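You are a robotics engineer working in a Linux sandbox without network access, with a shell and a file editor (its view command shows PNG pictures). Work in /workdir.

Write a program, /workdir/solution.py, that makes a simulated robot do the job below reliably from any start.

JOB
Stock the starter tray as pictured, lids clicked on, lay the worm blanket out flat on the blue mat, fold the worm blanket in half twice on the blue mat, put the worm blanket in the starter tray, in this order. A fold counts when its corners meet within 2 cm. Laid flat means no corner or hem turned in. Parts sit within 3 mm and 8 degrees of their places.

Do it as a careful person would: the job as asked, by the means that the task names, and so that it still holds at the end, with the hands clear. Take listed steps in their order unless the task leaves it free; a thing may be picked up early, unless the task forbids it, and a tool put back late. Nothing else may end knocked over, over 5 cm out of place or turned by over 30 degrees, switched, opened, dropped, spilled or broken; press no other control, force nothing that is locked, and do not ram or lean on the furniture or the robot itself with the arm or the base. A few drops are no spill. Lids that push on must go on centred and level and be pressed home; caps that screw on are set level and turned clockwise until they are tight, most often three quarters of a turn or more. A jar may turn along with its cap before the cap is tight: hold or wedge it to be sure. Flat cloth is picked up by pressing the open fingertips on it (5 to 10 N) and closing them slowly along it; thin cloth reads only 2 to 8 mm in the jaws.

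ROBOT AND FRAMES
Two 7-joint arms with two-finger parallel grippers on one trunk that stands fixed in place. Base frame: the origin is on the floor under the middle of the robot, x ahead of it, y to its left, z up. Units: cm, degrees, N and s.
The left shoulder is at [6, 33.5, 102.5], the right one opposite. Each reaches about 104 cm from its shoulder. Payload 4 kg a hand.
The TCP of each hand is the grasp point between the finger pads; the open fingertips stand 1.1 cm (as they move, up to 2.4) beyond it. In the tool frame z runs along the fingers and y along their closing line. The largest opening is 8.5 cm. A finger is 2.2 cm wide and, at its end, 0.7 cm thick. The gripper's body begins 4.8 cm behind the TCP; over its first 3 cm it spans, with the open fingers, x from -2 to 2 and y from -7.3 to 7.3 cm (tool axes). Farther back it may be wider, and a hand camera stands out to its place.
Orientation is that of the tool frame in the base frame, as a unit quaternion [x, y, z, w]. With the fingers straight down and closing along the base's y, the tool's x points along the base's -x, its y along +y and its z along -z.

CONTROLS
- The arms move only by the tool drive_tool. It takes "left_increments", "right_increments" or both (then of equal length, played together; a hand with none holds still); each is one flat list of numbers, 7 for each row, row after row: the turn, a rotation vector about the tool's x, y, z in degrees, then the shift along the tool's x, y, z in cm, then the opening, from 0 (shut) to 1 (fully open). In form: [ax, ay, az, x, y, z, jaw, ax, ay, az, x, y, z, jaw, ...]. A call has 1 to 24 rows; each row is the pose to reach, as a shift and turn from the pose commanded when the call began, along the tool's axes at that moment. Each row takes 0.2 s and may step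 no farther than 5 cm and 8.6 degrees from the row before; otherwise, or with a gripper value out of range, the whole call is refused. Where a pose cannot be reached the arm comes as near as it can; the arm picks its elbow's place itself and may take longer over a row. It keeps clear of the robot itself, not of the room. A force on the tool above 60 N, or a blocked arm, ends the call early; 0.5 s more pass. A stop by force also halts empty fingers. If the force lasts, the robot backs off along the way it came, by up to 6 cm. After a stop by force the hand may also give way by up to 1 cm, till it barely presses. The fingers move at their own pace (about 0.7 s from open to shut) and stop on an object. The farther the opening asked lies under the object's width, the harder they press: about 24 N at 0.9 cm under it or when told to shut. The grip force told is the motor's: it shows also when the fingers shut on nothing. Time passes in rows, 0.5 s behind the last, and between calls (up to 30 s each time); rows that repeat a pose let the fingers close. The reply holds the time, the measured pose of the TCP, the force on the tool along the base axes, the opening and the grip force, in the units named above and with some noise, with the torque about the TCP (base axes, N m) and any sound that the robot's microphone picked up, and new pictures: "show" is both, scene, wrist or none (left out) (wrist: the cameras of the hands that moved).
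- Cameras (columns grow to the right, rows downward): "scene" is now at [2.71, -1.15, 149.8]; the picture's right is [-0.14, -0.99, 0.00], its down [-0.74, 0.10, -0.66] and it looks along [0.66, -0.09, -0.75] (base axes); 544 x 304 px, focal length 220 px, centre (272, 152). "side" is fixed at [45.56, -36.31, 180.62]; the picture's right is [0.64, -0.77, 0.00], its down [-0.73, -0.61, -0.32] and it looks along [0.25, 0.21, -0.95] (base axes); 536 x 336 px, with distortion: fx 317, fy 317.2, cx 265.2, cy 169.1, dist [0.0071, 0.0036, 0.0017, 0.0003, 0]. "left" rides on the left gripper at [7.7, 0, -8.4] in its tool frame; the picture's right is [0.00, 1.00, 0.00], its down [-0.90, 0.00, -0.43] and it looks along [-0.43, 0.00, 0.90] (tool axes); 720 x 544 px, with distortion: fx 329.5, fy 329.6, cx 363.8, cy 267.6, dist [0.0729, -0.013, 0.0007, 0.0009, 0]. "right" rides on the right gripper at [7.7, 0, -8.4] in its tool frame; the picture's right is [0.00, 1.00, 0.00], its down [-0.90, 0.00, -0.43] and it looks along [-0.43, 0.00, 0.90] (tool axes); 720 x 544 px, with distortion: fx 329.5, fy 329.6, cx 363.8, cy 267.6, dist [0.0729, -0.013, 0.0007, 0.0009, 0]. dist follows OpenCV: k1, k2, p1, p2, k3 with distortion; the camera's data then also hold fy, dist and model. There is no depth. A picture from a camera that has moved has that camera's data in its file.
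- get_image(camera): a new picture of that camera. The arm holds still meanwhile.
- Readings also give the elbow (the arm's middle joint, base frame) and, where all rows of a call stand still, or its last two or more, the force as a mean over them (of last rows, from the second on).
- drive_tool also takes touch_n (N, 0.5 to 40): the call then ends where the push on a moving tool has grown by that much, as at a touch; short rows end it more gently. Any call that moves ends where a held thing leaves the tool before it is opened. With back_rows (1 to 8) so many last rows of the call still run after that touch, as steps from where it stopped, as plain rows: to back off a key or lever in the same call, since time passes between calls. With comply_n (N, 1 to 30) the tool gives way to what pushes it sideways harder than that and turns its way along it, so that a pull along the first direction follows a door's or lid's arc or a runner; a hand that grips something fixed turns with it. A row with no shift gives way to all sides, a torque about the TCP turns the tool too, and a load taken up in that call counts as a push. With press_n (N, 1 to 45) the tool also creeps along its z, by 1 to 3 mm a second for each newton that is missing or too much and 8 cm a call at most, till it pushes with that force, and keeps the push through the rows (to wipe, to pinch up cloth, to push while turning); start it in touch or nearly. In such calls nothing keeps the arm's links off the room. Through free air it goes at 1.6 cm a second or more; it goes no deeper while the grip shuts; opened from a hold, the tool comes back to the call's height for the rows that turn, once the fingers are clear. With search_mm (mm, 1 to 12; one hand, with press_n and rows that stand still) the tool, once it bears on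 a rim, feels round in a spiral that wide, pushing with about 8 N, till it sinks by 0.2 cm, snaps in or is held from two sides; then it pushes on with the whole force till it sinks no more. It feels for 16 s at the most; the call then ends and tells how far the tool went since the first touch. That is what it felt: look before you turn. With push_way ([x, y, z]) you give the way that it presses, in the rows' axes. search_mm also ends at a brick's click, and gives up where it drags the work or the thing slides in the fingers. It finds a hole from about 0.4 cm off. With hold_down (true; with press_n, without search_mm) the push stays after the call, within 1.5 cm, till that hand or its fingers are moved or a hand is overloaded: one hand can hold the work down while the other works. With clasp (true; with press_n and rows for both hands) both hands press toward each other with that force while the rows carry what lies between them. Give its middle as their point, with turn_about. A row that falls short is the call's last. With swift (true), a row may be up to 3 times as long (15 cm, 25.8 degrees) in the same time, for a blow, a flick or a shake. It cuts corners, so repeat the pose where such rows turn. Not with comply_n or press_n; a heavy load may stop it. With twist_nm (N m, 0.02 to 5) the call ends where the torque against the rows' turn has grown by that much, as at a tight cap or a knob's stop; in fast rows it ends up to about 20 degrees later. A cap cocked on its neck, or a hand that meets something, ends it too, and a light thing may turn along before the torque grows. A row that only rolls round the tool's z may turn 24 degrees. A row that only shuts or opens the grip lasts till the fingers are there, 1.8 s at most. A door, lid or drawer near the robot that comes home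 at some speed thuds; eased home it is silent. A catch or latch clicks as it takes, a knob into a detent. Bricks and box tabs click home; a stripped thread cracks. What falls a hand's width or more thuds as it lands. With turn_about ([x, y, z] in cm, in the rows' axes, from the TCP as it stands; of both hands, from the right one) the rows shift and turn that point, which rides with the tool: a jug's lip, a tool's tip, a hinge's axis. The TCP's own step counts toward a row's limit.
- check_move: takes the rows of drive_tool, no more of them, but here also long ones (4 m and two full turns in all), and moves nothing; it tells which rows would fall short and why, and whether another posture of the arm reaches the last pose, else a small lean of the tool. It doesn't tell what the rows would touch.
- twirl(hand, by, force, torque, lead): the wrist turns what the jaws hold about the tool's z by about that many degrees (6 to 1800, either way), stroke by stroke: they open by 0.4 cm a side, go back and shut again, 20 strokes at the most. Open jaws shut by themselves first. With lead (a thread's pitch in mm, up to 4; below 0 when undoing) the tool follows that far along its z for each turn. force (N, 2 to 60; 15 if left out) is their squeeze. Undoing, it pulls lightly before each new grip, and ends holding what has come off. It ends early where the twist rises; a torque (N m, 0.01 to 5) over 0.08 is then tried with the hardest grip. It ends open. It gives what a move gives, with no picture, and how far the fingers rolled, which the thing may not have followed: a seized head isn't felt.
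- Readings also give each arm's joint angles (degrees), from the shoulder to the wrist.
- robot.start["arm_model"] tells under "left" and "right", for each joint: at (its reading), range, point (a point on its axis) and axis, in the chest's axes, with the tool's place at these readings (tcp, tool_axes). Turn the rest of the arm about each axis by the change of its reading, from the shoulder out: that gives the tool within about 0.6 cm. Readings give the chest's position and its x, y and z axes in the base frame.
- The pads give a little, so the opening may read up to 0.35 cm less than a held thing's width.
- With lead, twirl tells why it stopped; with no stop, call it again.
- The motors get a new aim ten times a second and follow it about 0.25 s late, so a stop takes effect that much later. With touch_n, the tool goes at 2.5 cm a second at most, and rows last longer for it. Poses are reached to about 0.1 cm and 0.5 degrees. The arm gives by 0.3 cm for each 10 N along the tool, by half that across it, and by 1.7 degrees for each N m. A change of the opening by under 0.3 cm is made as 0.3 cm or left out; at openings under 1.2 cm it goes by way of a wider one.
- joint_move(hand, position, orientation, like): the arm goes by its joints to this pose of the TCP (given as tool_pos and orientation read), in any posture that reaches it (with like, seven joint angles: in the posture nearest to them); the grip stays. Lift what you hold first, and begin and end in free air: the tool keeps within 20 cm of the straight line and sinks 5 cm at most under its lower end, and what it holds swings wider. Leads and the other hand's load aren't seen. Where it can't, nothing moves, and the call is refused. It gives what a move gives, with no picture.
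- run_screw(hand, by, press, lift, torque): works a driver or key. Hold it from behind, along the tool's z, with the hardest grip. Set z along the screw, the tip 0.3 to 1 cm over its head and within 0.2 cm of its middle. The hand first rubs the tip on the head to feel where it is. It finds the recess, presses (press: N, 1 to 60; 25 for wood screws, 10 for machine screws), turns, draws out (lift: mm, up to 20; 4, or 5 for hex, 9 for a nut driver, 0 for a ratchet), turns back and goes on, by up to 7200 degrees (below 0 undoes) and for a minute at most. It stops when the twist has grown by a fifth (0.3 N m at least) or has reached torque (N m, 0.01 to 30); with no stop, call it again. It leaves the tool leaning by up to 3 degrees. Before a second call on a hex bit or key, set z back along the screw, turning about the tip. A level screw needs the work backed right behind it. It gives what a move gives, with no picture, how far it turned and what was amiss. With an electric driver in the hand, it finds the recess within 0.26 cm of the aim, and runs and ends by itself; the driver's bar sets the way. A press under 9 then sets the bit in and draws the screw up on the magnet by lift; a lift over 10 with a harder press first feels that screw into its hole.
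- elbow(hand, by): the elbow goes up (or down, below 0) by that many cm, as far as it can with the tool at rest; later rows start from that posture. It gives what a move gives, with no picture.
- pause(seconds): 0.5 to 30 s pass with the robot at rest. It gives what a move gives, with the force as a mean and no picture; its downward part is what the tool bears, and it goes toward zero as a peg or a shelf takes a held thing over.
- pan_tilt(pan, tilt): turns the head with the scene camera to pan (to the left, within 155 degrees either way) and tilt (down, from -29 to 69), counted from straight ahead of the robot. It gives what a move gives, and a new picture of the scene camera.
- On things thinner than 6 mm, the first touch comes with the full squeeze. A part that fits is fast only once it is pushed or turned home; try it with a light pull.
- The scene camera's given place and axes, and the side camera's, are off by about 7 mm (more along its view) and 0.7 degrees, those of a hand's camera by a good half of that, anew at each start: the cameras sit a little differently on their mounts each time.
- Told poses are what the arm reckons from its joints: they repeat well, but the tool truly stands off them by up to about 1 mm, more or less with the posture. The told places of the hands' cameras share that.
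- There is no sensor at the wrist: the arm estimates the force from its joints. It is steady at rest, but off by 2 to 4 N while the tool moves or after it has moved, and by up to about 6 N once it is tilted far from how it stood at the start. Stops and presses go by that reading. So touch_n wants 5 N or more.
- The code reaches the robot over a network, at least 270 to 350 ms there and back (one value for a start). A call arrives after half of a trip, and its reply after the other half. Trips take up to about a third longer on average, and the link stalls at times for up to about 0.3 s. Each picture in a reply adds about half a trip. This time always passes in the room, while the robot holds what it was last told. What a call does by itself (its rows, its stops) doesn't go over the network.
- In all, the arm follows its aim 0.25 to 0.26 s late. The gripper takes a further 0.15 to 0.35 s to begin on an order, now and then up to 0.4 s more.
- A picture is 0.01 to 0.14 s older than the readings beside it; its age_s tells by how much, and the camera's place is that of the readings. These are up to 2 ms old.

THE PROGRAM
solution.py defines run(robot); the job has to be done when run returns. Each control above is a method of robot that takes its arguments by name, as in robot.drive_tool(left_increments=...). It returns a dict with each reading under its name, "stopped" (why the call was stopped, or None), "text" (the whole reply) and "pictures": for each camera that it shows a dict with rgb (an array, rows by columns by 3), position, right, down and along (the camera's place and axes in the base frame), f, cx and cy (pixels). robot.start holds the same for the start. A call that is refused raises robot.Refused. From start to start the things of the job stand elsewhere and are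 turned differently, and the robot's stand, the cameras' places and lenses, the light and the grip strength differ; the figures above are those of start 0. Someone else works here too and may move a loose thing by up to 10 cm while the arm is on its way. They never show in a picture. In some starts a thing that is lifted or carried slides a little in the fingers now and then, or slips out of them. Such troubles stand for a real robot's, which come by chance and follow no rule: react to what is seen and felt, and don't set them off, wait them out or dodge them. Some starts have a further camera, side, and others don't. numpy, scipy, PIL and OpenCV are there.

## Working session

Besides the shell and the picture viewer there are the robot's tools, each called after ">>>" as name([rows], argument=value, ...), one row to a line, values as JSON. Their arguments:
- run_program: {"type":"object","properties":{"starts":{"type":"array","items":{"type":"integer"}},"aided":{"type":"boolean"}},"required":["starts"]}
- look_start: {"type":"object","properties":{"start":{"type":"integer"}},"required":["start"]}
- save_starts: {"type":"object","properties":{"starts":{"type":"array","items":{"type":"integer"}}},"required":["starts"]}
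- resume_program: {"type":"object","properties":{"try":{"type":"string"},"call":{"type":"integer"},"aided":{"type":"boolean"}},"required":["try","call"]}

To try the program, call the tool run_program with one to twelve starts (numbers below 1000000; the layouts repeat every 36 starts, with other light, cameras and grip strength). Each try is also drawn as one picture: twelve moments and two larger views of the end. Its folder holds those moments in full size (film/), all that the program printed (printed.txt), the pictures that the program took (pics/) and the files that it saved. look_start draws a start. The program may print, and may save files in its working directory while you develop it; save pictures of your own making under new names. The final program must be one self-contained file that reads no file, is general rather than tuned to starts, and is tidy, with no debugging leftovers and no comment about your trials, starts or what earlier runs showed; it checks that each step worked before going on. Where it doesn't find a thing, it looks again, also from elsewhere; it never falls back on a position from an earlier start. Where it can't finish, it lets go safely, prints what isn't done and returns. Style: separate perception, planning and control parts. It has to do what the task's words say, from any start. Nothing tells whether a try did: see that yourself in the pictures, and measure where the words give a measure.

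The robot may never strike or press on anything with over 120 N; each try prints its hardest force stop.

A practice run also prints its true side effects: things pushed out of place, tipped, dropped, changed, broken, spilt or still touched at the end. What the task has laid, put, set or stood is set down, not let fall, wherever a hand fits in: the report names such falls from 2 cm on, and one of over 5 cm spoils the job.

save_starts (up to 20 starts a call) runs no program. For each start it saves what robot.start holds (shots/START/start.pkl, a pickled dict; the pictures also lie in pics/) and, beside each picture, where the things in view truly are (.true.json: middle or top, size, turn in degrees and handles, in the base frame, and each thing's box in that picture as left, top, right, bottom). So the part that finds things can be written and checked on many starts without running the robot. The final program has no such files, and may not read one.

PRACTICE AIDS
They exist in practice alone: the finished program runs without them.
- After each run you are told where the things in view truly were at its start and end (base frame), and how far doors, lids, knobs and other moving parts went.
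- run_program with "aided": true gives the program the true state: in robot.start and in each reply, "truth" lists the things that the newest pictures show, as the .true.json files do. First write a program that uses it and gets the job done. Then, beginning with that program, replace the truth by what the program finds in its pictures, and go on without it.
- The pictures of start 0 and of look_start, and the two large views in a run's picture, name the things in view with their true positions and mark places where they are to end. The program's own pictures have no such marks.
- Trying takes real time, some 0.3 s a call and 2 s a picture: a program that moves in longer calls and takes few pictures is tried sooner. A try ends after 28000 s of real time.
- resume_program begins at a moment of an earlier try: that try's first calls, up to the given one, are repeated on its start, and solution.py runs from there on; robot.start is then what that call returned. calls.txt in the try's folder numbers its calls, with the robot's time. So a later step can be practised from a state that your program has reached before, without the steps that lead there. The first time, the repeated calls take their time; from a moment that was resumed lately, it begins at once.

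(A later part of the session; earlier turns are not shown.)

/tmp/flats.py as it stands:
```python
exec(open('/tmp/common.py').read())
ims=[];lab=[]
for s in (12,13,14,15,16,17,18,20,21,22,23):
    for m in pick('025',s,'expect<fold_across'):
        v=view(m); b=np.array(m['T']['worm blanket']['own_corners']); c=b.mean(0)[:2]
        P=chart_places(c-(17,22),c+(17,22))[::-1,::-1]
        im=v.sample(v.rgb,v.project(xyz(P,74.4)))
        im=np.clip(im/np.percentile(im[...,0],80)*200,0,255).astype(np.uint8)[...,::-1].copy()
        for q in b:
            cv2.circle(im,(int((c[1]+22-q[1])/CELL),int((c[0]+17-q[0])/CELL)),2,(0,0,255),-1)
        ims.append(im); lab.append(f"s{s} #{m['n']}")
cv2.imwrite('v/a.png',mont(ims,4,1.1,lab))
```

```bash
cd /workdir && cat exp/h0.py exp/h3.py; echo ------; cat exp/v30.py; echo -----; cat exp/all.py; echo -----; cat dev/trace.py
```

```text
array=np.array; DETAIL=True
def restore(robot):
    a=begin(robot); st=Stocker(a); f=Folder(a,st)
    f.mat=Mat(array([71.45,9.49]),array([17.94,21.43]),0.008,74.125)
    a.mount={'left':array([-0.04,-0.03,-0.54,0.31,0.68,0.03]),'right':array([-0.09,-0.03,-0.5,-0.04,0.23,-0.2])}
    st.rings={'green':array([85.6,-42.76,74.28]),'blue':array([80.49,-42.77,74.28]),'red':array([75.38,-42.76,74.28]),'yellow':array([70.27,-42.77,74.28])}; st.table=73.925
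    a.rest('right'); a.look('right'); return a,st,f
def TC(a): return np.array(truth(a.robot.truth)['own_corners'])
def pics(a,hands=HANDS): [a.look(h,True) for h in hands]
def pinch2(f,sh,hand,depth,force,opening=3.8,pitch=24,off=0,roll=0,shift=-0.15):
    across=unit(sh.left-sh.right)*SIDE[hand]; p=getattr(sh,hand)-0.25*square(unit(sh.left-sh.right))+[off,0]
    return Pinch(hand,'edge',p,-across,depth,heading(-across),pitch,opening,force=force,roll=roll,shift=shift)
def trial(f,P):
    a=f.arms; f.aim(P); c0=TC(a); f.touch_down(P); f.close_on(P); a.rise(P,1.3,hold=1); pics(a,P)
    log('@ TRIAL',[(_p(p),p.roll,p.shift,a.width(h)) for h,p in P.items()],'moved',np.round((TC(a)-c0)[:,:2],1).tolist())
def finish(f):
    L=plan_second_laying(f.mat,f.held_bar()); f.lay(L); f.let_go(HANDS,-1.2*L.back); f.survey()
    c=TC(f.arms)[:,:2]; log('@ RESULT %.1f'%dist(c[:,None],c).max(),np.round(c-c.mean(0),1).tolist())
def dragtest(f,sh,force,pitch=-12,front=1.5,press=None,opening=3.8,by=1.7,step=0.35,back=True):
    a=f.arms; h='left'; p=pinch2(f,sh,h,front-2.15,press or force+2,opening,pitch); f.aim({h:p}); f.touch_down({h:p}); c0=TC(a)
    y0=a.toe(h)[1]; a.slide({h:by*p.inward},force,step=step)
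    lower=f.finder.edge(a.look(h,True),p.place+p.inward,p.inward); d=y0-a.toe(h)[1]
    log('@ DRAG',force,pitch,front,opening,'went %.2f moved %.2f'%(d,(lower-p.place)@p.inward),np.round((TC(a)-c0)[:,:2],1).tolist())
    if back:
        a.slide({h:-by*p.inward},force,step=step); a.move({h:[p.pose(f.mat.z+HOVER)]},step=2)
        e=f.finder.edge(a.look(h,True),p.place,p.inward); log('@ BACK %.2f'%((e-p.place)@p.inward),np.round((TC(a)-c0)[:,:2],1).tolist())
    return p
def main(robot):
    a,st,f=restore(robot); sh=Sheet(f.survey())
    dragtest(f,sh,3.5,press=4.5); dragtest(f,sh,7); dragtest(f,sh,5,pitch=-3); dragtest(f,sh,7,front=0.8)
    f.survey()
------
import random
def main(robot):
    rng=random.Random(int(100*robot.start["left_tool_pos"][0])+30); G=globals()
    stock=Stocker.stock
    def tolerant(s):
        try: stock(s)
        except Trouble as e: log('@ STOCK GAVE UP',e,s.filled)
    Stocker.stock=tolerant
    def vary(cls,name,**choices):
        def before(s,*a):
            for k,v in choices.items(): G[k]=rng.choice(v)
            log('@ VAR',{k:G[k] for k in choices})
        watch(cls,name,before=before)
    vary(Folder,'spread',TRAIL=[1.0,0.0],WIPE_DEPTH=[1.35,2.2])
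    vary(Folder,'smooth',UNROLL_DEPTH=[1.4,-0.4])
    vary(Folder,'pack',PACK_INSET=[0.7,1.1])
    t=Trace(robot); _run(t); note(t.arms,'END')
    while t.folder.done==4 and 'mock' not in __import__('os').getcwd():
        t.folder.done=t.folder.openings=t.folder.body=0; t.folder.work(); log('done'); note(t.arms,'END')
-----
def main(robot):
    stock=Stocker.stock
    def tolerant(s):
        try: stock(s)
        except Trouble as e: log('@ STOCK GAVE UP',e,s.filled)
    Stocker.stock=tolerant
    t=Trace(robot); _run(t); note(t.arms,'END')
-----

# ---------------- DEV TRACE
import builtins,sys,pickle,time as _time
np.set_printoptions(precision=2,suppress=True,linewidth=220)
_L=open('log.txt','w')
def log(*a): builtins.print(*a,file=_L,flush=True)
print=log
def _who():
    f=sys._getframe(2); o=[]
    while f and len(o)<3:
        n=f.f_code.co_name
        if n not in('_drive','move','go','look','<lambda>','attempt','rise','view_from','press_down','grip','call','shift','slide','wrapped','step','remaining_steps','<dictcomp>','<listcomp>'): o.append(f'{n}:{f.f_lineno}' if not o else n)
        if n=='run': break
        f=f.f_back
    return '<'.join(o)
LIMIT=4300; DETAIL=False
_run=run
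def truth(rep,name='worm blanket'):
    for t in rep.get('truth',[]):
        if t['name']==name: return t
class Trace:
    def __init__(s,r): s.r=r; s.start=r.start; s.Refused=r.Refused; s.n=0; s.t0=_time.time(); s.last=r.start; s.arms=None; s.truth=r.start
    def __getattr__(s,name):
        def call(**kw):
            if _time.time()-s.t0>LIMIT: raise SystemError('out of time')
            s.n+=1; rep=getattr(s.r,name)(**kw); who=_who()
            if name=='check_move':
                log(f'{s.n} CHECK {who}',rep['text'][:200].replace('\n',' / ')); return rep
            if rep.get('truth'): s.truth=rep
            b=truth(rep); bs=''
            if b and (b['own_corners'],b['lies_open'])!=s.__dict__.get('b'): s.b=(b['own_corners'],b['lies_open']); bs=f" | B {b['own_corners']} open {b['lies_open']} top {b['top_z']}"
            if name=='get_image':
                log(f'{s.n} PIC {who} {kw["camera"]}'+bs)
                pickle.dump(dict(who=who,cam=kw['camera'],truth=rep.get('truth'),mount=s.arms and s.arms.mount),open('meta%03d.pkl'%s.n,'wb'))
                return rep
            s.last=rep; hs=[h for h in HANDS if h+'_increments' in kw or kw.get('hand')==h]
            o=' '.join(f"{h[0]}{np.array(rep[h+'_tool_pos'])} F{np.round(rep[h+'_wrist_force']).astype(int)}{('T%s r%.2f'%(np.array(rep.get(h+'_torque',0)),np.degrees(Rotation.from_quat(rep[h+'_orientation']).as_matrix()[2,1]))) if DETAIL else ''} w{rep[h+'_gripper_width']} g{rep[h+'_grip_force']:.0f}" for h in hs)
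            opt={k:v for k,v in kw.items() if k in('touch_n','press_n','search_mm','swift')}
            extra=[l for l in rep['text'].split('\n') if not l.startswith(('t:','left_','right_','chest','head','stopped','left joints','right joints'))]
            log(f"{s.n} t{rep['t']:.0f}/{_time.time()-s.t0:.0f} {who} {opt or ''} {o}",('STOP '+rep['stopped'][:110].split(';')[0]) if rep['stopped'] else '',('TEXT '+' / '.join(extra)[:260]) if extra else '',bs)
            if name=='drive_tool' and not rep['stopped'] and 'press_n' not in kw:
                for h in hs:
                    R=Rotation.from_quat(s.prev[h+'_orientation']).as_matrix() if 'prev' in s.__dict__ else None
                    if R is not None:
                        e=dist(np.array(s.prev[h+'_tool_pos'])+R@kw[h+'_increments'][-4:-1],rep[h+'_tool_pos'])
                        if e>0.7: log('   SHORT',h,round(e,1),rep[h+'_joint angles'])
            s.prev=rep
            return rep
        return call
def which(robot):
    K=[(52.85,12.69),(44.82,10.34),(51.49,17.3),(43.72,14.29),(43.27,15.67),(53.64,8.77),(44.62,11.04),(50.53,20.01),(53.75,8.04),(45.02,9.46),(43.84,13.92),(52.65,13.62)]
    return int(np.argmin(np.linalg.norm(np.array(K)-robot.start['left_tool_pos'][:2],axis=1)))
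def note(arms,tag):
    b=truth(arms.robot.truth)
    if not b: return log('TRUE',tag,'none')
    c=np.array(b['own_corners']); e=[dist(c[i],c[j]) for i,j in((0,1),(1,2),(2,3),(3,0),(0,2),(1,3))]
    log('TRUE',tag,b['own_corners'],'open',b['lies_open'],'top',b['top_z'],'dist',np.round(e,1).tolist())
    return c
def begin(robot):
    t=Trace(robot); a=Arms(t); t.arms=a; return a

def watch(cls,name,before=None,after=None):
    f=getattr(cls,name)
    def wrapped(s,*a,**k):
        if before: before(s,*a,**k)
        r=f(s,*a,**k)
        if after: after(s,r,*a,**k)
        return r
    setattr(cls,name,wrapped)
def _desc(o):
    if o is None: return 'none'
    sh=Sheet(o); r=lambda x:np.round(x,1).tolist(); b=truth(_R[0].truth) if _R else None; t=''
    if b and o.cover>0.7:
        c=np.array(b['own_corners']); c=c[dist(c[:,None,:2],sh.frame).argmin(0)]; t=f" true {r(dist(c[:,:2],sh.frame))} tin {r(o.depth(c[:,:2]))} z {r(c[:,2]-74.3)}"
    return f"cover {o.cover:.3f} len {r(sh.lengths())} skew {np.ptp(dist(sh.frame[:2],sh.frame[2:])):.1f} gap {r([np.linalg.norm(sh.notch(l)[1]) for l in (sh.lines,sh.whole_lines())])} mis {r([sh.misfit(z) for z in (FLAT,HALVED,QUARTERED)])} at {r(o.centre)} {sh.angle:.0f}"+t
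_R=[]
def _p(p): return f"{p.hand[0]} {p.kind} {np.round(p.place,1)} in {heading(p.inward):.0f} d{p.depth} yaw {wrap(p.yaw):.0f} op{p.opening} f{p.force}"
def _t(s): return f"t{s.arms.state['t']:.0f}"
def _toes(s): return ' '.join(f"{h[0]}{np.round(s.arms.toe(h),1)} w{s.arms.width(h)}" for h in HANDS)
watch(Arms,'__init__',after=lambda s,r,robot:(setattr(robot,'arms',s),_R.append(robot)))
watch(Stocker,'stock',after=lambda s,r:log('@ STOCKED',_t(s),s.filled))
watch(ClothHands,'find_mat',after=lambda s,r:log('@ MAT',s.mat,s.arms.mount,s.stocker.rings,s.stocker.table))
for _n in('survey','survey_bay'): watch(ClothHands,_n,after=lambda s,r,n=_n:(note(s.arms,n),log('@ SEEN',_t(s),_desc(r))))
watch(ClothHands,'aim',before=lambda s,P:log('@ aim',' | '.join(map(_p,P.values()))))
watch(ClothHands,'close_on',before=lambda s,P:log('@ close',' | '.join(str(np.round(p.place,1)) for p in P.values())),after=lambda s,r,P:(log('@ held',_toes(s)),note(s.arms,'pinched')))
watch(ClothHands,'tauten',after=lambda s,r,*a:log('@ taut %.1f'%s.held_bar().span,_toes(s),[np.round(s.arms.state[h+'_wrist_force']) for h in HANDS]))
watch(ClothHands,'lay',after=lambda s,r,*a:(note(s.arms,'laid'),log('@ laid',_toes(s))))
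watch(Folder,'show_tail',after=lambda s,r,h:(log('@ TAIL',h,np.round(r[0].place,1),'flaw %.1f length %.1f'%(r[0].flaw,r[1]),_toes(s)),note(s.arms,'tail')))
for _n in('open_up','spread','fold_across','fold_again','pack','back_off'): watch(Folder,_n,before=lambda s,*a,n=_n:log('@',n.upper(),_t(s),'call',s.arms.robot.n,*((a[1],) if n=='spread' else ())))
_kind=['']
def _named(n):
    f=globals()[n]
    def g(*a):
        r=f(*a); _kind[0]=n[5:]
        if n=='plan_unrolling': _kind[0]+='_over' if a[3] else '_under'
        if n=='plan_dressing': log('@ gap %.2f'%r[0],np.round(r[1].shift,1))
        return r
    globals()[n]=g
for _n in('plan_wipe','plan_unrolling','plan_dressing'): _named(_n)
watch(ClothHands,'stroke',before=lambda s,S:log('@ STROKE',_t(s),'call',s.arms.robot.n,_kind[0],' '.join(f'{h[0]}{np.round(k.place,1)}by{np.round(k.shift,1)}' for h,k in S.items())))
watch(Outline,'setback',after=lambda s,r,*a:log('@ setback %.1f'%r))
watch(Outline,'upper_hems',after=lambda s,r,*a:log('@ upper',[(np.round(a.place).tolist(),np.round(b.place).tolist(),round(300/d)) for a,b,d in r]))
watch(BlanketFinder,'edge',after=lambda s,r,v,p,i:log('@ edge',np.round(p,2),'->',r))
watch(ClothHands,'unpinch',before=lambda s,h:log('@ unpinch',_toes(s)))
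watch(Folder,'__init__',after=lambda s,r,a,st:setattr(a.robot,'folder',s))
watch(BlanketFinder,'breadth',after=lambda s,r,*a:log('@ breadth %.1f'%r))

def run(robot):
    import traceback
    try: main(robot)
    except Exception: log(traceback.format_exc()); builtins.print('CRASH',traceback.format_exc().strip().split('\n')[-1])
```

```bash
cd /workdir; cat tools/seq.py; cat tools/common.py
```

```text
import sys,re
run=sys.argv[1]
for s in sys.argv[2].split(','):
    out=[]
    for l in open(f'/workdir/runs/{run}_start{s}/log.txt'):
        if l.startswith('TRUE survey'):
            m=re.search(r'open ([\d.]+)',l); out.append(m.group(1)[1:] if m.group(1)[0]=='0' else '1.0')
        elif l.startswith('@ TAIL'):
            m=re.search(r'length ([\d.]+)',l); out.append('t%d'%float(m.group(1)))
        elif l.startswith('@ taut'):
            out.append('T'+l.split()[2][:2])
        elif re.match(r'@ (OPEN_UP|SPREAD|STROKE|FOLD_ACROSS|FOLD_AGAIN|PACK|STOCKED)',l):
            w=l.split(); out.append('|'+(w[1][:6] if w[1]!='STROKE' else w[5][:4]+w[5][9:11])+('(%s,c%s)'%(w[2],w[4]) if w[1]!='STOCKED' else w[2]))
        elif l.startswith('trouble') and out:
            out.append('!'+l[9:].strip().replace('the blanket','B').replace(' ','_')[:24])
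    print(s,' '.join(out)); print()
import sys; sys.argv=['x']
exec(open('/workdir/tools/show.py').read().split("if __name__")[0])
from numpy import array
def scene(run,s):
    l=[x for x in open(f'/workdir/runs/{run}_start{s}/log.txt').read().replace('\n       ',' ').split('\n') if x.startswith('@ MAT')][0]
    l=l.replace('np.float64','')
    mat=eval(re.search(r'Mat\(.*?z=[^)]*\)+',l).group(0)); rings=eval(re.search(r"\} (\{.*\})",l).group(1))
    return mat,rings
def view(m): return View(picture(m['file']),m['mount'].get(m['cam']))
```

```bash
cd /workdir && grep -E '^@ (DRAG|BACK)' runs/033*/log.txt; python tools/foot.py 2>&1 | tail -40; cat tools/flats.py | head -40
```

```text
@ DRAG 3.5 -12 1.5 3.8 went 1.60 moved 0.36 [[-0.5, -0.1], [0.0, 0.0], [0.0, 0.0], [0.4, -0.1]]
@ BACK 0.02 [[-0.1, -0.1], [0.0, 0.0], [0.0, 0.0], [0.0, -0.1]]
@ DRAG 7 -12 1.5 3.8 went 1.41 moved 0.36 [[-0.5, 0.0], [0.0, 0.0], [0.0, 0.0], [0.5, 0.0]]
@ BACK 0.22 [[-0.1, 0.0], [0.0, 0.0], [0.0, 0.0], [0.2, 0.0]]
@ DRAG 5 -3 1.5 3.8 went 1.45 moved 0.14 [[-0.4, 0.0], [0.0, 0.0], [0.0, 0.0], [0.4, 0.0]]
@ BACK -0.00 [[-0.1, 0.0], [0.0, 0.0], [0.0, 0.0], [0.1, 0.0]]
@ DRAG 7 -12 0.8 3.8 went 1.49 moved 0.14 [[-0.3, 0.1], [0.0, 0.0], [0.0, 0.0], [0.4, 0.0]]
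@ BACK 0.02 [[0.0, 0.0], [0.0, 0.0], [0.0, 0.0], [0.1, 0.0]]
030_start36 c434 hem [15.18, 14.02] moved 1.2 y [-0.9, -2.2, -3.7, -2.3, -2.4] z [76.72, 76.95] draw(nl,nu,fl,fu) [1.6, 1.7, -1.9, -2.1] ['0.31'] ['25.7'] => 1.7
030_start37 c392 hem [15.27, 14.85] moved 0.4 y [-0.9, -2.3, -2.7, -1.5, -1.4] z [76.78, 77.0] draw(nl,nu,fl,fu) [1.7, 2.0, -1.4, -2.1] ['0.24'] ['25.5'] => 1.9
030_start38 c404 hem [14.95, 14.56] moved 0.4 y [-0.9, -2.4, -2.7, -1.5, -1.6] z [76.86, 77.0] draw(nl,nu,fl,fu) [0.4, 2.6, -0.2, -2.7] ['0.24'] ['28.0'] => 26.8
030_start38 c445 hem [14.74, 14.86] moved -0.1 y [-0.9, -2.4, -1.0, -1.2] z [76.8, 76.96] draw(nl,nu,fl,fu) [1.8, 2.3, -2.3, -2.9] ['0.27'] ['24.7'] => 2.5
030_start39 c442 hem [15.03, 14.83] moved 0.2 y [-0.9, -2.5, -1.0, -1.0] z [76.82, 77.0] draw(nl,nu,fl,fu) [1.6, 2.3, -2.6, -3.4] ['0.32'] ['24.4'] => 2.3
030_start41 c464 hem [15.72, 14.58] moved 1.1 y [-0.9, -2.4, -3.6, -2.2, -2.3] z [76.8, 76.87] draw(nl,nu,fl,fu) [1.4, 1.7, -1.7, -2.0] ['0.23'] ['25.2'] => 3.4
030_start42 c284 hem [15.46, 14.94] moved 0.5 y [-0.9, -2.3, -3.0, -1.7, -1.8] z [76.85, 77.0] draw(nl,nu,fl,fu) [1.6, 1.9, -2.2, -2.5] ['0.29'] ['25.1'] => 1.3
030_start43 c442 hem [15.44, 14.8] moved 0.6 y [-0.9, -2.4, -3.0, -1.6, -1.8] z [76.85, 76.98] draw(nl,nu,fl,fu) [2.1, 1.9, -1.5, -1.7] ['0.24'] ['25.1'] => 1.7
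030_start44 c320 hem [14.96, 13.54] moved 1.4 y [-0.8, -2.2, -3.6, -2.2, -2.3] z [76.77, 76.9] draw(nl,nu,fl,fu) [1.5, 1.5, -3.6, -2.8] ['0.17'] ['24.9'] => 3.8
030_start44 c621 hem [14.86, 14.46] moved 0.4 y [-0.9, -2.4, -2.9, -1.5, -1.7] z [76.78, 76.9] draw(nl,nu,fl,fu) [1.5, 1.9, -2.1, -1.7] ['0.31'] ['24.8'] => 
030_start45 c267 hem [15.57, 14.41] moved 1.2 y [-0.9, -2.3, -3.7, -2.4, -2.4] z [76.71, 76.83] draw(nl,nu,fl,fu) [1.5, 2.2, -1.9, -2.2] ['0.24'] ['24.9'] => 1.5
030_start45 c515 hem [14.81, 14.19] moved 0.6 y [-0.9, -2.3, -2.9, -1.7, -1.8] z [76.78, 76.87] draw(nl,nu,fl,fu) [1.6, 1.8, -1.6, -1.5] ['0.28'] ['25.2'] => 1.7
030_start45 c703 hem [15.01, 14.57] moved 0.4 y [-0.8, -2.2, -2.9, -1.5, -1.7] z [76.79, 76.92] draw(nl,nu,fl,fu) [1.5, 2.1, -1.2, -1.8] ['0.24'] [] => 
030_start46 c375 hem [15.05, 14.47] moved 0.6 y [-0.8, -2.2, -3.2, -1.8, -1.9] z [76.78, 76.92] draw(nl,nu,fl,fu) [2.2, 2.8, -2.3, -1.7] ['0.28'] ['24.8'] => 1.5
031_start48 c212 hem [15.16, 14.02] moved 1.1 y [-0.9, -2.2, -3.5, -2.3, -2.3] z [76.75, 76.97] draw(nl,nu,fl,fu) [1.0, 1.3, -3.0, -2.9] ['0.24'] ['25.2'] => 4.2
031_start49 c181 hem [15.03, 14.51] moved 0.5 y [-0.9, -2.4, -2.9, -1.6, -1.8] z [76.84, 76.94] draw(nl,nu,fl,fu) [1.8, 2.3, -2.0, -1.6] ['0.31'] ['24.9'] => 1.1
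031_start54 c356 hem [15.62, 14.67] moved 0.9 y [-0.9, -2.4, -3.4, -2.1, -2.1] z [76.83, 76.94] draw(nl,nu,fl,fu) [1.1, 0.6, -2.3, -2.5] ['0.27'] ['25.4'] => 4.3
031_start55 c363 hem [15.72, 14.78] moved 0.9 y [-0.9, -2.2, -3.4, -2.2, -2.2] z [76.79, 76.93] draw(nl,nu,fl,fu) [0.4, 0.9, -0.5, -0.4] ['0.2'] ['27.0'] => 26.5
031_start56 c170 hem [15.22, 14.2] moved 1.0 y [-0.9, -2.2, -3.6, -2.3, -2.3] z [76.73, 76.85] draw(nl,nu,fl,fu) [1.8, 2.0, -1.7, -1.8] ['0.33'] ['24.6'] => 3.4
031_start57 c267 hem [15.01, 14.47] moved 0.5 y [-0.9, -2.3, -3.0, -1.6, -1.8] z [76.94, 77.07] draw(nl,nu,fl,fu) [1.6, 1.7, -2.5, -2.6] ['0.21'] ['24.7'] => 4.1
031_start57 c420 hem [15.31, 14.55] moved 0.8 y [-0.8, -2.4, -3.1, -1.7, -2.0] z [76.91, 77.05] draw(nl,nu,fl,fu) [1.9, 2.3, -2.3, -2.5] ['0.27'] ['24.5'] => 
031_start58 c148 hem [14.4, 14.34] moved 0.1 y [-0.9, -2.5, -1.0, -1.3] z [76.82, 76.94] draw(nl,nu,fl,fu) [1.4, 1.8, -1.8, -1.7] ['0.37'] ['25.4'] => 1.6
031_start59 c110 hem [15.35, 14.23] moved 1.1 y [-0.8, -2.2, -3.6, -2.3, -2.4] z [76.85, 77.02] draw(nl,nu,fl,fu) [2.1, 2.4, -1.4, -1.4] ['0.41'] ['25.4'] => 3.3
033_start59 c8 hem [15.32, 14.96, 15.3] moved 0.4 y [-0.9, -2.5, -1.2, -0.9, -2.3, -1.2, -0.8, -2.3, -1.1, -0.4, -1.9, -0.7] z [76.86, 76.86] draw(nl,nu,fl,fu) [0.0, 0.3, -0.3, 0.0] [] [] => 
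033_start59 c17 hem [15.32, 14.96, 15.1] moved 0.4 y [-0.9, -2.3, -1.2, -0.8, -2.3, -1.1, -0.4, -1.9, -0.7] z [76.86, 76.86] draw(nl,nu,fl,fu) [0.0, -0.2, 0.0, 0.2] [] [] => 
033_start59 c26 hem [15.08, 14.94, 15.08] moved 0.1 y [-0.6, -2.0, -0.8, -0.2, -1.7, -0.5] z [76.86, 76.86] draw(nl,nu,fl,fu) [0.0, -0.3, 0.0, 0.3] [] [] => 
# flats.py RUN starts lo hi [cols scale] -> charts of surveys in sequence with true corners
import sys; ARG=sys.argv[1:]
exec(open('/workdir/tools/common.py').read())
def events(run,s):
    ev=[]
    for l in open(f'/workdir/runs/{run}_start{s}/log.txt'):
        m=re.match(r'@ (OPEN_UP|SPREAD|WIPE|FOLD_ACROSS|FOLD_AGAIN|PACK|STROKE|DRESS|TOW) t\d+ call (\d+) ?(.*)',l)
        if m: ev.append([int(m.group(2)),m.group(1)[:2]+(' '+m.group(3).strip()[:2] if m.group(1)=='SPREAD' else (' far' if '[ ' in m.group(3)[:9] else ' near') if m.group(1)=='WIPE' else ' '+m.group(3)[:4]+m.group(3)[9:11] if m.group(1)=='STROKE' else '')])
        if l.startswith('@ taut') and ev: ev[-1][1]+=' T'+l.split()[2][:2]
    return ev
def chart(m,c=(70,9.5),half=(19,23),gain=500):
    v=view(m); c=np.array(c); P=chart_places(c-half,c+half)[::-1,::-1]
    rgb=v.sample(v.rgb,v.project(xyz(P,74.6))); g=np.log(rgb.mean(-1)+.01).astype(np.float32)
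    hp=cv2.GaussianBlur(g,(0,0),0.8)-cv2.GaussianBlur(g,(0,0),4)
    im=np.clip(rgb[...,::-1]*150/np.percentile(rgb,70)*0.8+gain*hp[...,None],0,255).astype(np.uint8).copy()
    b=m['T'].get('worm blanket')
    for q in (b['own_corners'] if b else []):
        cv2.circle(im,(int((c[1]+half[1]-q[1])/CELL),int((c[0]+half[0]-q[0])/CELL)),4,(0,0,255) if q[2]>74.45 else (0,255,0),-1)
    return im
if __name__=='__main__':
    run=ARG[0]; ims=[];lab=[]
    for s in ARG[1].split(','):
        ev=events(run,s)
        for m in pick(run,s,'survey.*lay_flat'):
            b=m['T'].get('worm blanket')
            if b and float(ARG[2])<=b['lies_open']<=float(ARG[3]):
                ims.append(chart(m)); lab.append(f"s{s}#{m['n']} {b['lies_open']} "+([e[1] for e in ev if e[0]<m['n']] or [''])[-1])
    k=int(ARG[6]) if len(ARG)>6 else 0; n=int(ARG[7]) if len(ARG)>7 else 30
    print(len(ims)); cv2.imwrite('v/a.png',mont(ims[k:k+n],int(ARG[4]),float(ARG[5]),lab[k:k+n]))
```

```bash
cd /workdir && ls runs | tail -30 | tr '\n' ' '; python tools/seq.py 031 48,49,50,51,52,53,54,55,56,57,58,59
```

```text
026_start23 027_start23 028_start23 029_start23 030_start36 030_start37 030_start38 030_start39 030_start40 030_start41 030_start42 030_start43 030_start44 030_start45 030_start46 030_start47 031_start48 031_start49 031_start50 031_start51 031_start52 031_start53 031_start54 031_start55 031_start56 031_start57 031_start58 031_start59 032_start59 033_start59 48 .25 |OPEN_U(t51,c23) t38 T40 .54 |SPREAD(t134,c49) T30 .79 |wipe(t185,c67) .89 |wipe(t201,c74) .91 |unro_u(t217,c81) .7 |wipe(t233,c88) .86 |wipe(t250,c95) .95 |wipe(t269,c102) !stopped_in_row_10_(left_ .94 |unro_u(t292,c113) .85 |wipe(t306,c119) .91 |wipe(t324,c126) .97 |wipe(t342,c133) .97 |unro_u(t359,c140) .88 |wipe(t372,c146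) .94 |wipe(t389,c153) .98 |SPREAD(t407,c161) T35 .94 |wipe(t454,c178) .97 |wipe(t469,c185) .99 |FOLD_A(t485,c192) !stopped_in_row_3_(right_ |FOLD_A(t523,c205) .51 |PACK(t584,c232) .27 !B_does_not_lie_as_it_sho .27 |OPEN_U(t606,c245) t38 T40 .5 |SPREAD(t687,c270) T32 .8 |wipe(t742,c288) .9 |wipe(t758,c295) .93 |wipe(t776,c302) .97 |wipe(t792,c309) .99 |unro_u(t809,c316) .96 |wipe(t823,c322) .99 |unro_u(t838,c329) .95 |wipe(t851,c335) .99 |FOLD_A(t869,c342) |FOLD_A(t904,c354) .5 |PACK(t959,c377) .34 !B_does_not_lie_as_it_sho .34 |OPEN_U(t980,c390) !stopped_in_row_17_(right .18 |OPEN_U(t1023,c406) !the_fingers_did_not_catc .19 |OPEN_U(t1058,c422) !the_fingers_did_not_catc .19 |OPEN_U(t1096,c438) !the_fingers_did_not_catc .19 |OPEN_U(t1129,c454) t27

49 .25 |OPEN_U(t53,c23) t36 t37 T37 t41 t41 !B's_lowest_point_could_n .18 |OPEN_U(t254,c95) t28 t48 T40 .52 |SPREAD(t387,c137) !stopped_in_row_4_(right_ T35 .95 |wipe(t440,c155) .99 |FOLD_A(t455,c162) |FOLD_A(t487,c174) .51 |PACK(t555,c201) .25 .26 .26 .26 |OPEN_U(t632,c241) t39 T36 t38 T40 .55 |SPREAD(t760,c283) T32 .69 |SPREAD(t824,c302) T30 .67 |SPREAD(t880,c321) !stopped_in_row_3_(right_ T30 .69 |OPEN_U(t930,c340) !stopped_in_row_1_(left_h t30 !stopped_in_row_12_(right

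50 .24 |OPEN_U(t56,c23) t29 t44 T40 .55 |SPREAD(t188,c66) T32 .85 |SPREAD(t240,c85) !stopped_in_row_4_(right_ .87 |wipe(t276,c100) .97 |wipe(t294,c107) .99 |unro_o(t311,c114) .98 |wipe(t326,c120) .99 |unro_u(t343,c127) .94 |wipe(t357,c133) .99 |unro_o(t376,c140) .99 |FOLD_A(t389,c146) |FOLD_A(t428,c158) .52 !the_lower_layer_was_not_ |FOLD_A(t470,c178) .5 |dres(t472,c180) .5 |dres(t491,c188) .5 |dres(t502,c194) .5 !B_does_not_lie_as_it_sho .5 |OPEN_U(t525,c207) t40 T38 t43 T40 .55 |SPREAD(t662,c249) T35 .86 |SPREAD(t710,c267) T35 .83 |wipe(t756,c284) .94 |wipe(t772,c291) .98 |unro_o(t790,c298) .97 |wipe(t804,c304) .99 |unro_u(t822,c311) .93 |wipe(t835,c317) .99 |unro_o(t854,c324) .98 |wipe(t868,c330) 1.0 |unro_u(t883,c337) .95 |wipe(t897,c343) .99 |unro_o(t917,c350) .98 |wipe(t931,c356) 1.0 |unro_u(t948,c363) .94 |SPREAD(t961,c370) !stopped_in_row_4_(left_h .9 |SPREAD(t999,c386) T34 .84 |wipe(t1050,c404) .91 |wipe(t1066,c411) .89 |unro_u(t1084,c418) .67 |OPEN_U(t1102,c425) t39 T37 t46 T40 .57 |SPREAD(t1236,c467) !B_is_not_where_it_was_se .57 |SPREAD(t1254,c479) !B_is_not_where_it_was_se .57 |OPEN_U(t1273,c490)

51 .22 |OPEN_U(t53,c23) t29 t47 T40 .47 |SPREAD(t188,c65) T34 .51 |OPEN_U(t234,c83) t39 T40 .49 |SPREAD(t317,c109) T35 .32 |OPEN_U(t362,c126) !the_fingers_did_not_catc .31 |OPEN_U(t402,c142) t29 t46 t47 T40 .56 |OPEN_U(t566,c196) t46 T40 .55 |OPEN_U(t648,c221) t45 T40 .55 |OPEN_U(t733,c246) t31 t46 T40 .54 |SPREAD(t863,c289) T32 .92 |wipe(t922,c307) 1.0 |wipe(t939,c314) 1.0 |FOLD_A(t956,c321)

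52 .24 |OPEN_U(t54,c23) t35 t47 T40 .57 |SPREAD(t176,c66) T33 .82 |wipe(t223,c84) .9 |wipe(t240,c91) .93 |wipe(t256,c98) .97 |wipe(t272,c105) .98 |unro_u(t290,c112) .88 |wipe(t309,c120) .99 |unro_u(t327,c127) .93 |wipe(t345,c135) .98 |wipe(t361,c142) 1.0 |unro_u(t379,c149) .98 |wipe(t398,c157) 1.0 |unro_u(t414,c164) .96 |wipe(t433,c172) 1.0 |SPREAD(t452,c180) !stopped_in_row_6_(left_h !the_fingers_did_not_catc .96 |SPREAD(t495,c200) T35 .9 |wipe(t540,c217) .98 |unro_u(t556,c224) .94 |wipe(t569,c230) .98 |unro_u(t585,c237) .94 |wipe(t598,c243) .98 |unro_u(t617,c250) .89 |wipe(t631,c256) .99 |unro_u(t650,c263) .93 |wipe(t664,c269) .99 |unro_u(t683,c276) .93 |wipe(t696,c282) .99 |unro_u(t714,c289) .94 |wipe(t727,c295) .99 |SPREAD(t745,c303) T33 .94 |wipe(t798,c321) .98 |unro_u(t814,c328) .91 |wipe(t828,c334) .97 |unro_u(t845,c341) .93 |wipe(t858,c347) .98 |unro_u(t876,c354) .87 |wipe(t890,c360) .97 |unro_u(t908,c367) .92 |wipe(t922,c373) .96 |unro_u(t940,c380) .88 |wipe(t955,c386) .97 |unro_u(t974,c393) .86 |wipe(t988,c399) .96 |SPREAD(t1005,c407) !stopped_in_row_4_(left_h T34 .95 |wipe(t1083,c426) 1.0 |unro_u(t1099,c433) .93 |wipe(t1112,c439) .99 |unro_u(t1130,c446) .93 |wipe(t1144,c452) .98 |unro_u(t1163,c459) .92 |wipe(t1176,c465) .99 |unro_u(t1192,c472) .93 |wipe(t1206,c478) .99 |unro_u(t1224,c485) .93 |wipe(t1238,c491) 1.0 |unro_u(t1254,c498) .96 |wipe(t1267,c504) .99 |SPREAD(t1283,c512) T35 .92 |wipe(t1339,c529) .97 |unro_u(t1354,c536) .9 |wipe(t1368,c542)

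53 .23 |OPEN_U(t54,c23) t30 t44 T40 .53 |SPREAD(t176,c66) !stopped_in_row_2_(left_h T35 .92 |wipe(t232,c84) .97 |wipe(t250,c91) .98 |unro_o(t266,c98) .99 |wipe(t279,c104) .99 |unro_u(t297,c111) .97 |wipe(t310,c117) .99 |unro_o(t325,c124) 1.0 |wipe(t338,c130) 1.0 |FOLD_A(t355,c137) |FOLD_A(t393,c149) .52 |PACK(t452,c172) .34 !B_does_not_lie_as_it_sho .34 |OPEN_U(t475,c185) t33 t37 T34 t37 T33 t37 T35 !two_opposite_corners_wer .23 |OPEN_U(t724,c266) t34 t46 T40 .55 |SPREAD(t850,c308) !stopped_in_row_3_(right_ T35 .93 |wipe(t909,c326) 1.0 |unro_u(t924,c333) .97 |wipe(t942,c341) .97 |unro_u(t957,c348) .96 |wipe(t974,c356) .98 |unro_u(t989,c363) .95 |wipe(t1006,c371) .97 |unro_u(t1022,c378) .94 |wipe(t1039,c386)

54 .22 |OPEN_U(t54,c23) t39 T37 t36 t46 T40 .55 |SPREAD(t225,c79) T35 .43 |OPEN_U(t270,c96) t40 T40 .53 |SPREAD(t355,c122) T32 .83 |wipe(t405,c140) .92 |wipe(t421,c147) .93 |unro_o(t438,c154) .91 |wipe(t452,c160) .98 |wipe(t470,c167) .93 |unro_u(t487,c174) .8 |wipe(t503,c180) .92 |wipe(t522,c187) .97 |wipe(t539,c194) .97 |unro_o(t559,c201) .88 |wipe(t575,c207) .96 |wipe(t593,c214) .97 |unro_u(t609,c221) .89 |SPREAD(t625,c228) T35 .86 |wipe(t678,c245) .91 |wipe(t696,c252) .9 |unro_u(t713,c259) .75 |wipe(t730,c265) .88 |wipe(t747,c272) .96 |unro_u(t766,c279) .83 |wipe(t781,c285) .91 |wipe(t799,c292) .96 |unro_o(t816,c299) .91 |wipe(t830,c305) .98 |unro_u(t848,c312) .91 |wipe(t862,c318) .98 |FOLD_A(t879,c325) |FOLD_A(t916,c337) .5 |dres(t921,c340) .5 |dres(t935,c346) .5 |PACK(t1014,c376) .26 !B_does_not_lie_as_it_sho .26 |OPEN_U(t1036,c389) t36 t40

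55 .23 |OPEN_U(t54,c23) t40 T38 t40 T40 .52 |SPREAD(t189,c66) !stopped_in_row_2_(right_ T31 .79 |wipe(t242,c85) .85 |wipe(t260,c92) .9 |wipe(t276,c99) .91 |unro_o(t292,c106) .81 |wipe(t307,c112) .91 |wipe(t327,c119) .91 |unro_u(t344,c126) .73 |wipe(t360,c132) .86 |wipe(t380,c139) .93 |wipe(t399,c146) .95 |unro_u(t416,c153) .86 |wipe(t431,c159) .9 |wipe(t448,c166) .95 |OPEN_U(t467,c173) t43 T40 .56 |SPREAD(t550,c199) !the_fingers_did_not_catc .56 |SPREAD(t592,c218) T35 .87 |wipe(t644,c235) .88 |wipe(t660,c242) .88 |unro_u(t677,c249) .72 |wipe(t694,c256) .82 |wipe(t712,c263) .86 |wipe(t731,c270) .92 |wipe(t747,c277) .9 |unro_u(t766,c284) .79 |wipe(t782,c290) .88 |wipe(t802,c297) .94 |wipe(t820,c304) .98 |unro_u(t838,c311) .94 |wipe(t851,c317) .99 |FOLD_A(t866,c324) !stopped_in_row_2_(left_h |FOLD_A(t905,c337) .5 !the_lower_layer_was_not_ |FOLD_A(t947,c357) .5 !the_lower_layer_was_not_ |FOLD_A(t992,c380) .48 |dres(t994,c382) .48 |dres(t1013,c390) .48 |dres(t1026,c396) .48 !B_does_not_lie_as_it_sho .48 |OPEN_U(t1048,c409) t41 T38 t39 T36 t38 T35 t43

56 .22 |OPEN_U(t51,c23) t35 t43 T40 .56 |SPREAD(t176,c66) T33 .79 |wipe(t246,c84) .88 |wipe(t265,c91) .9 |unro_u(t284,c98) .76 |wipe(t301,c105) .88 |wipe(t320,c112) .98 |unro_u(t338,c119) .96 |wipe(t351,c125) .99 |FOLD_A(t367,c132) |FOLD_A(t406,c144) .51 !the_lower_layer_was_not_ |FOLD_A(t456,c164) .49 |PACK(t518,c190) .26 .26 .26 .26 |OPEN_U(t597,c230) t37 T40 .54 |OPEN_U(t678,c254) !stopped_in_row_3_(left_h t45 T40 .56 |SPREAD(t756,c281) !stopped_in_row_7_(left_h T34 .9 |wipe(t826,c300) .98 |wipe(t842,c307) .98 |unro_u(t858,c314) .96 |wipe(t878,c322) .98 |wipe(t894,c329) .98 |unro_u(t912,c336) .96 |wipe(t932,c344) .98 |wipe(t951,c351) .99 |unro_u(t967,c358) .94 |wipe(t986,c366) .99 |unro_u(t1005,c373) .94 |wipe(t1024,c381) .99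 |unro_u(t1044,c388) .95 |SPREAD(t1064,c397) !stopped_in_row_3_(left_h T35 .91 |wipe(t1113,c415) .98 |wipe(t1128,c422) .99 |FOLD_A(t1145,c429) |FOLD_A(t1183,c441) .52 |dres(t1187,c444) .53 !B_does_not_lie_as_it_sho .53 |OPEN_U(t1212,c457)

57 .23 |OPEN_U(t51,c23) t38 T35 t40 T36 t38 T36 t40 T36 !two_opposite_corners_wer .24 |OPEN_U(t289,c107) t31 t44 T40 .56 |SPREAD(t417,c150) !stopped_in_row_3_(left_h T31 .8 |SPREAD(t479,c170) !the_fingers_did_not_catc .74 |wipe(t529,c188) .87 |wipe(t546,c195) .93 |wipe(t564,c202) .98 |FOLD_A(t580,c209) |FOLD_A(t620,c221) .5 !the_lower_layer_was_not_ |FOLD_A(t667,c241) .5 |dres(t669,c243) .5 |dres(t681,c249) .51 |dres(t699,c257) .51 |PACK(t774,c287) .26 !B_does_not_lie_as_it_sho .26 |OPEN_U(t796,c300) t45 T40 .56 |SPREAD(t871,c325) T35 .93 |wipe(t928,c342) .99 |unro_u(t945,c349) .96 |wipe(t960,c355) 1.0 |FOLD_A(t978,c362) |FOLD_A(t1016,c374) .52 !the_lower_layer_was_not_ |FOLD_A(t1060,c394) .5 |dres(t1062,c396) .51 |dres(t1080,c404) .51 |dres(t1092,c410) .51

58 .22 |OPEN_U(t53,c23) t43 t43 T40 .54 |SPREAD(t167,c61) !stopped_in_row_3_(left_h T31 .82 |wipe(t224,c80) .94 |wipe(t240,c87) .96 |unro_u(t258,c94) .78 |wipe(t276,c101) .9 |wipe(t293,c108) .98 |wipe(t312,c115) .99 |wipe(t328,c122) 1.0 |FOLD_A(t345,c129) |FOLD_A(t384,c141) .5 |PACK(t450,c167) .26 .26 !B_does_not_lie_as_it_sho .26 .26 |OPEN_U(t520,c202) t40 !stopped_in_row_12_(left_ .41 |OPEN_U(t594,c226) t34 t38 T36 t39 T35 t35 T35 !two_opposite_corners_wer .21 |OPEN_U(t836,c310) !stopped_in_row_8_(right_ .24 |OPEN_U(t873,c324) t26 t41

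59 .22 |OPEN_U(t54,c23) t34 t46 T40 .56 |SPREAD(t176,c66) T34 .92 |wipe(t227,c84) .98 |FOLD_A(t243,c91) |FOLD_A(t276,c103) .51 |PACK(t344,c130) .25 !B_does_not_lie_as_it_sho .25 |OPEN_U(t366,c143) t40 T40 .54 |SPREAD(t449,c168) !stopped_in_row_3_(left_h T35 .8 |SPREAD(t506,c187) T35 .94 |wipe(t560,c204) .98 |FOLD_A(t576,c211) |FOLD_A(t607,c223) .5 !the_lower_layer_was_not_ |FOLD_A(t648,c243) .49 |dres(t651,c245) .49 |dres(t668,c253) .49 |dres(t681,c259) .49 |dres(t694,c265) .49 |dres(t706,c271) !the_corners_of_the_first .49 |OPEN_U(t728,c282) t37 !stopped_in_row_2_(right_ T39 t45 T40 .51 |SPREAD(t871,c328) !stopped_in_row_5_(right_ T34 .83 |wipe(t925,c346) .97 |unro_u(t942,c353) .94 |wipe(t955,c359) .99 |unro_u(t972,c366) .93 |wipe(t987,c372) .98 |wipe(t1004,c379) 1.0 |unro_u(t1020,c386) .94 |wipe(t1033,c392) .99 |unro_u(t1049,c399) .93 |wipe(t1063,c405) .98 |wipe(t1080,c412) .99 |unro_u(t1096,c419) .96 |wipe(t1110,c425) .99 |SPREAD(t1126,c433) !stopped_in_row_3_(right_ .93 |SPREAD(t1167,c449) T33 .87 |wipe(t1214,c467)
```

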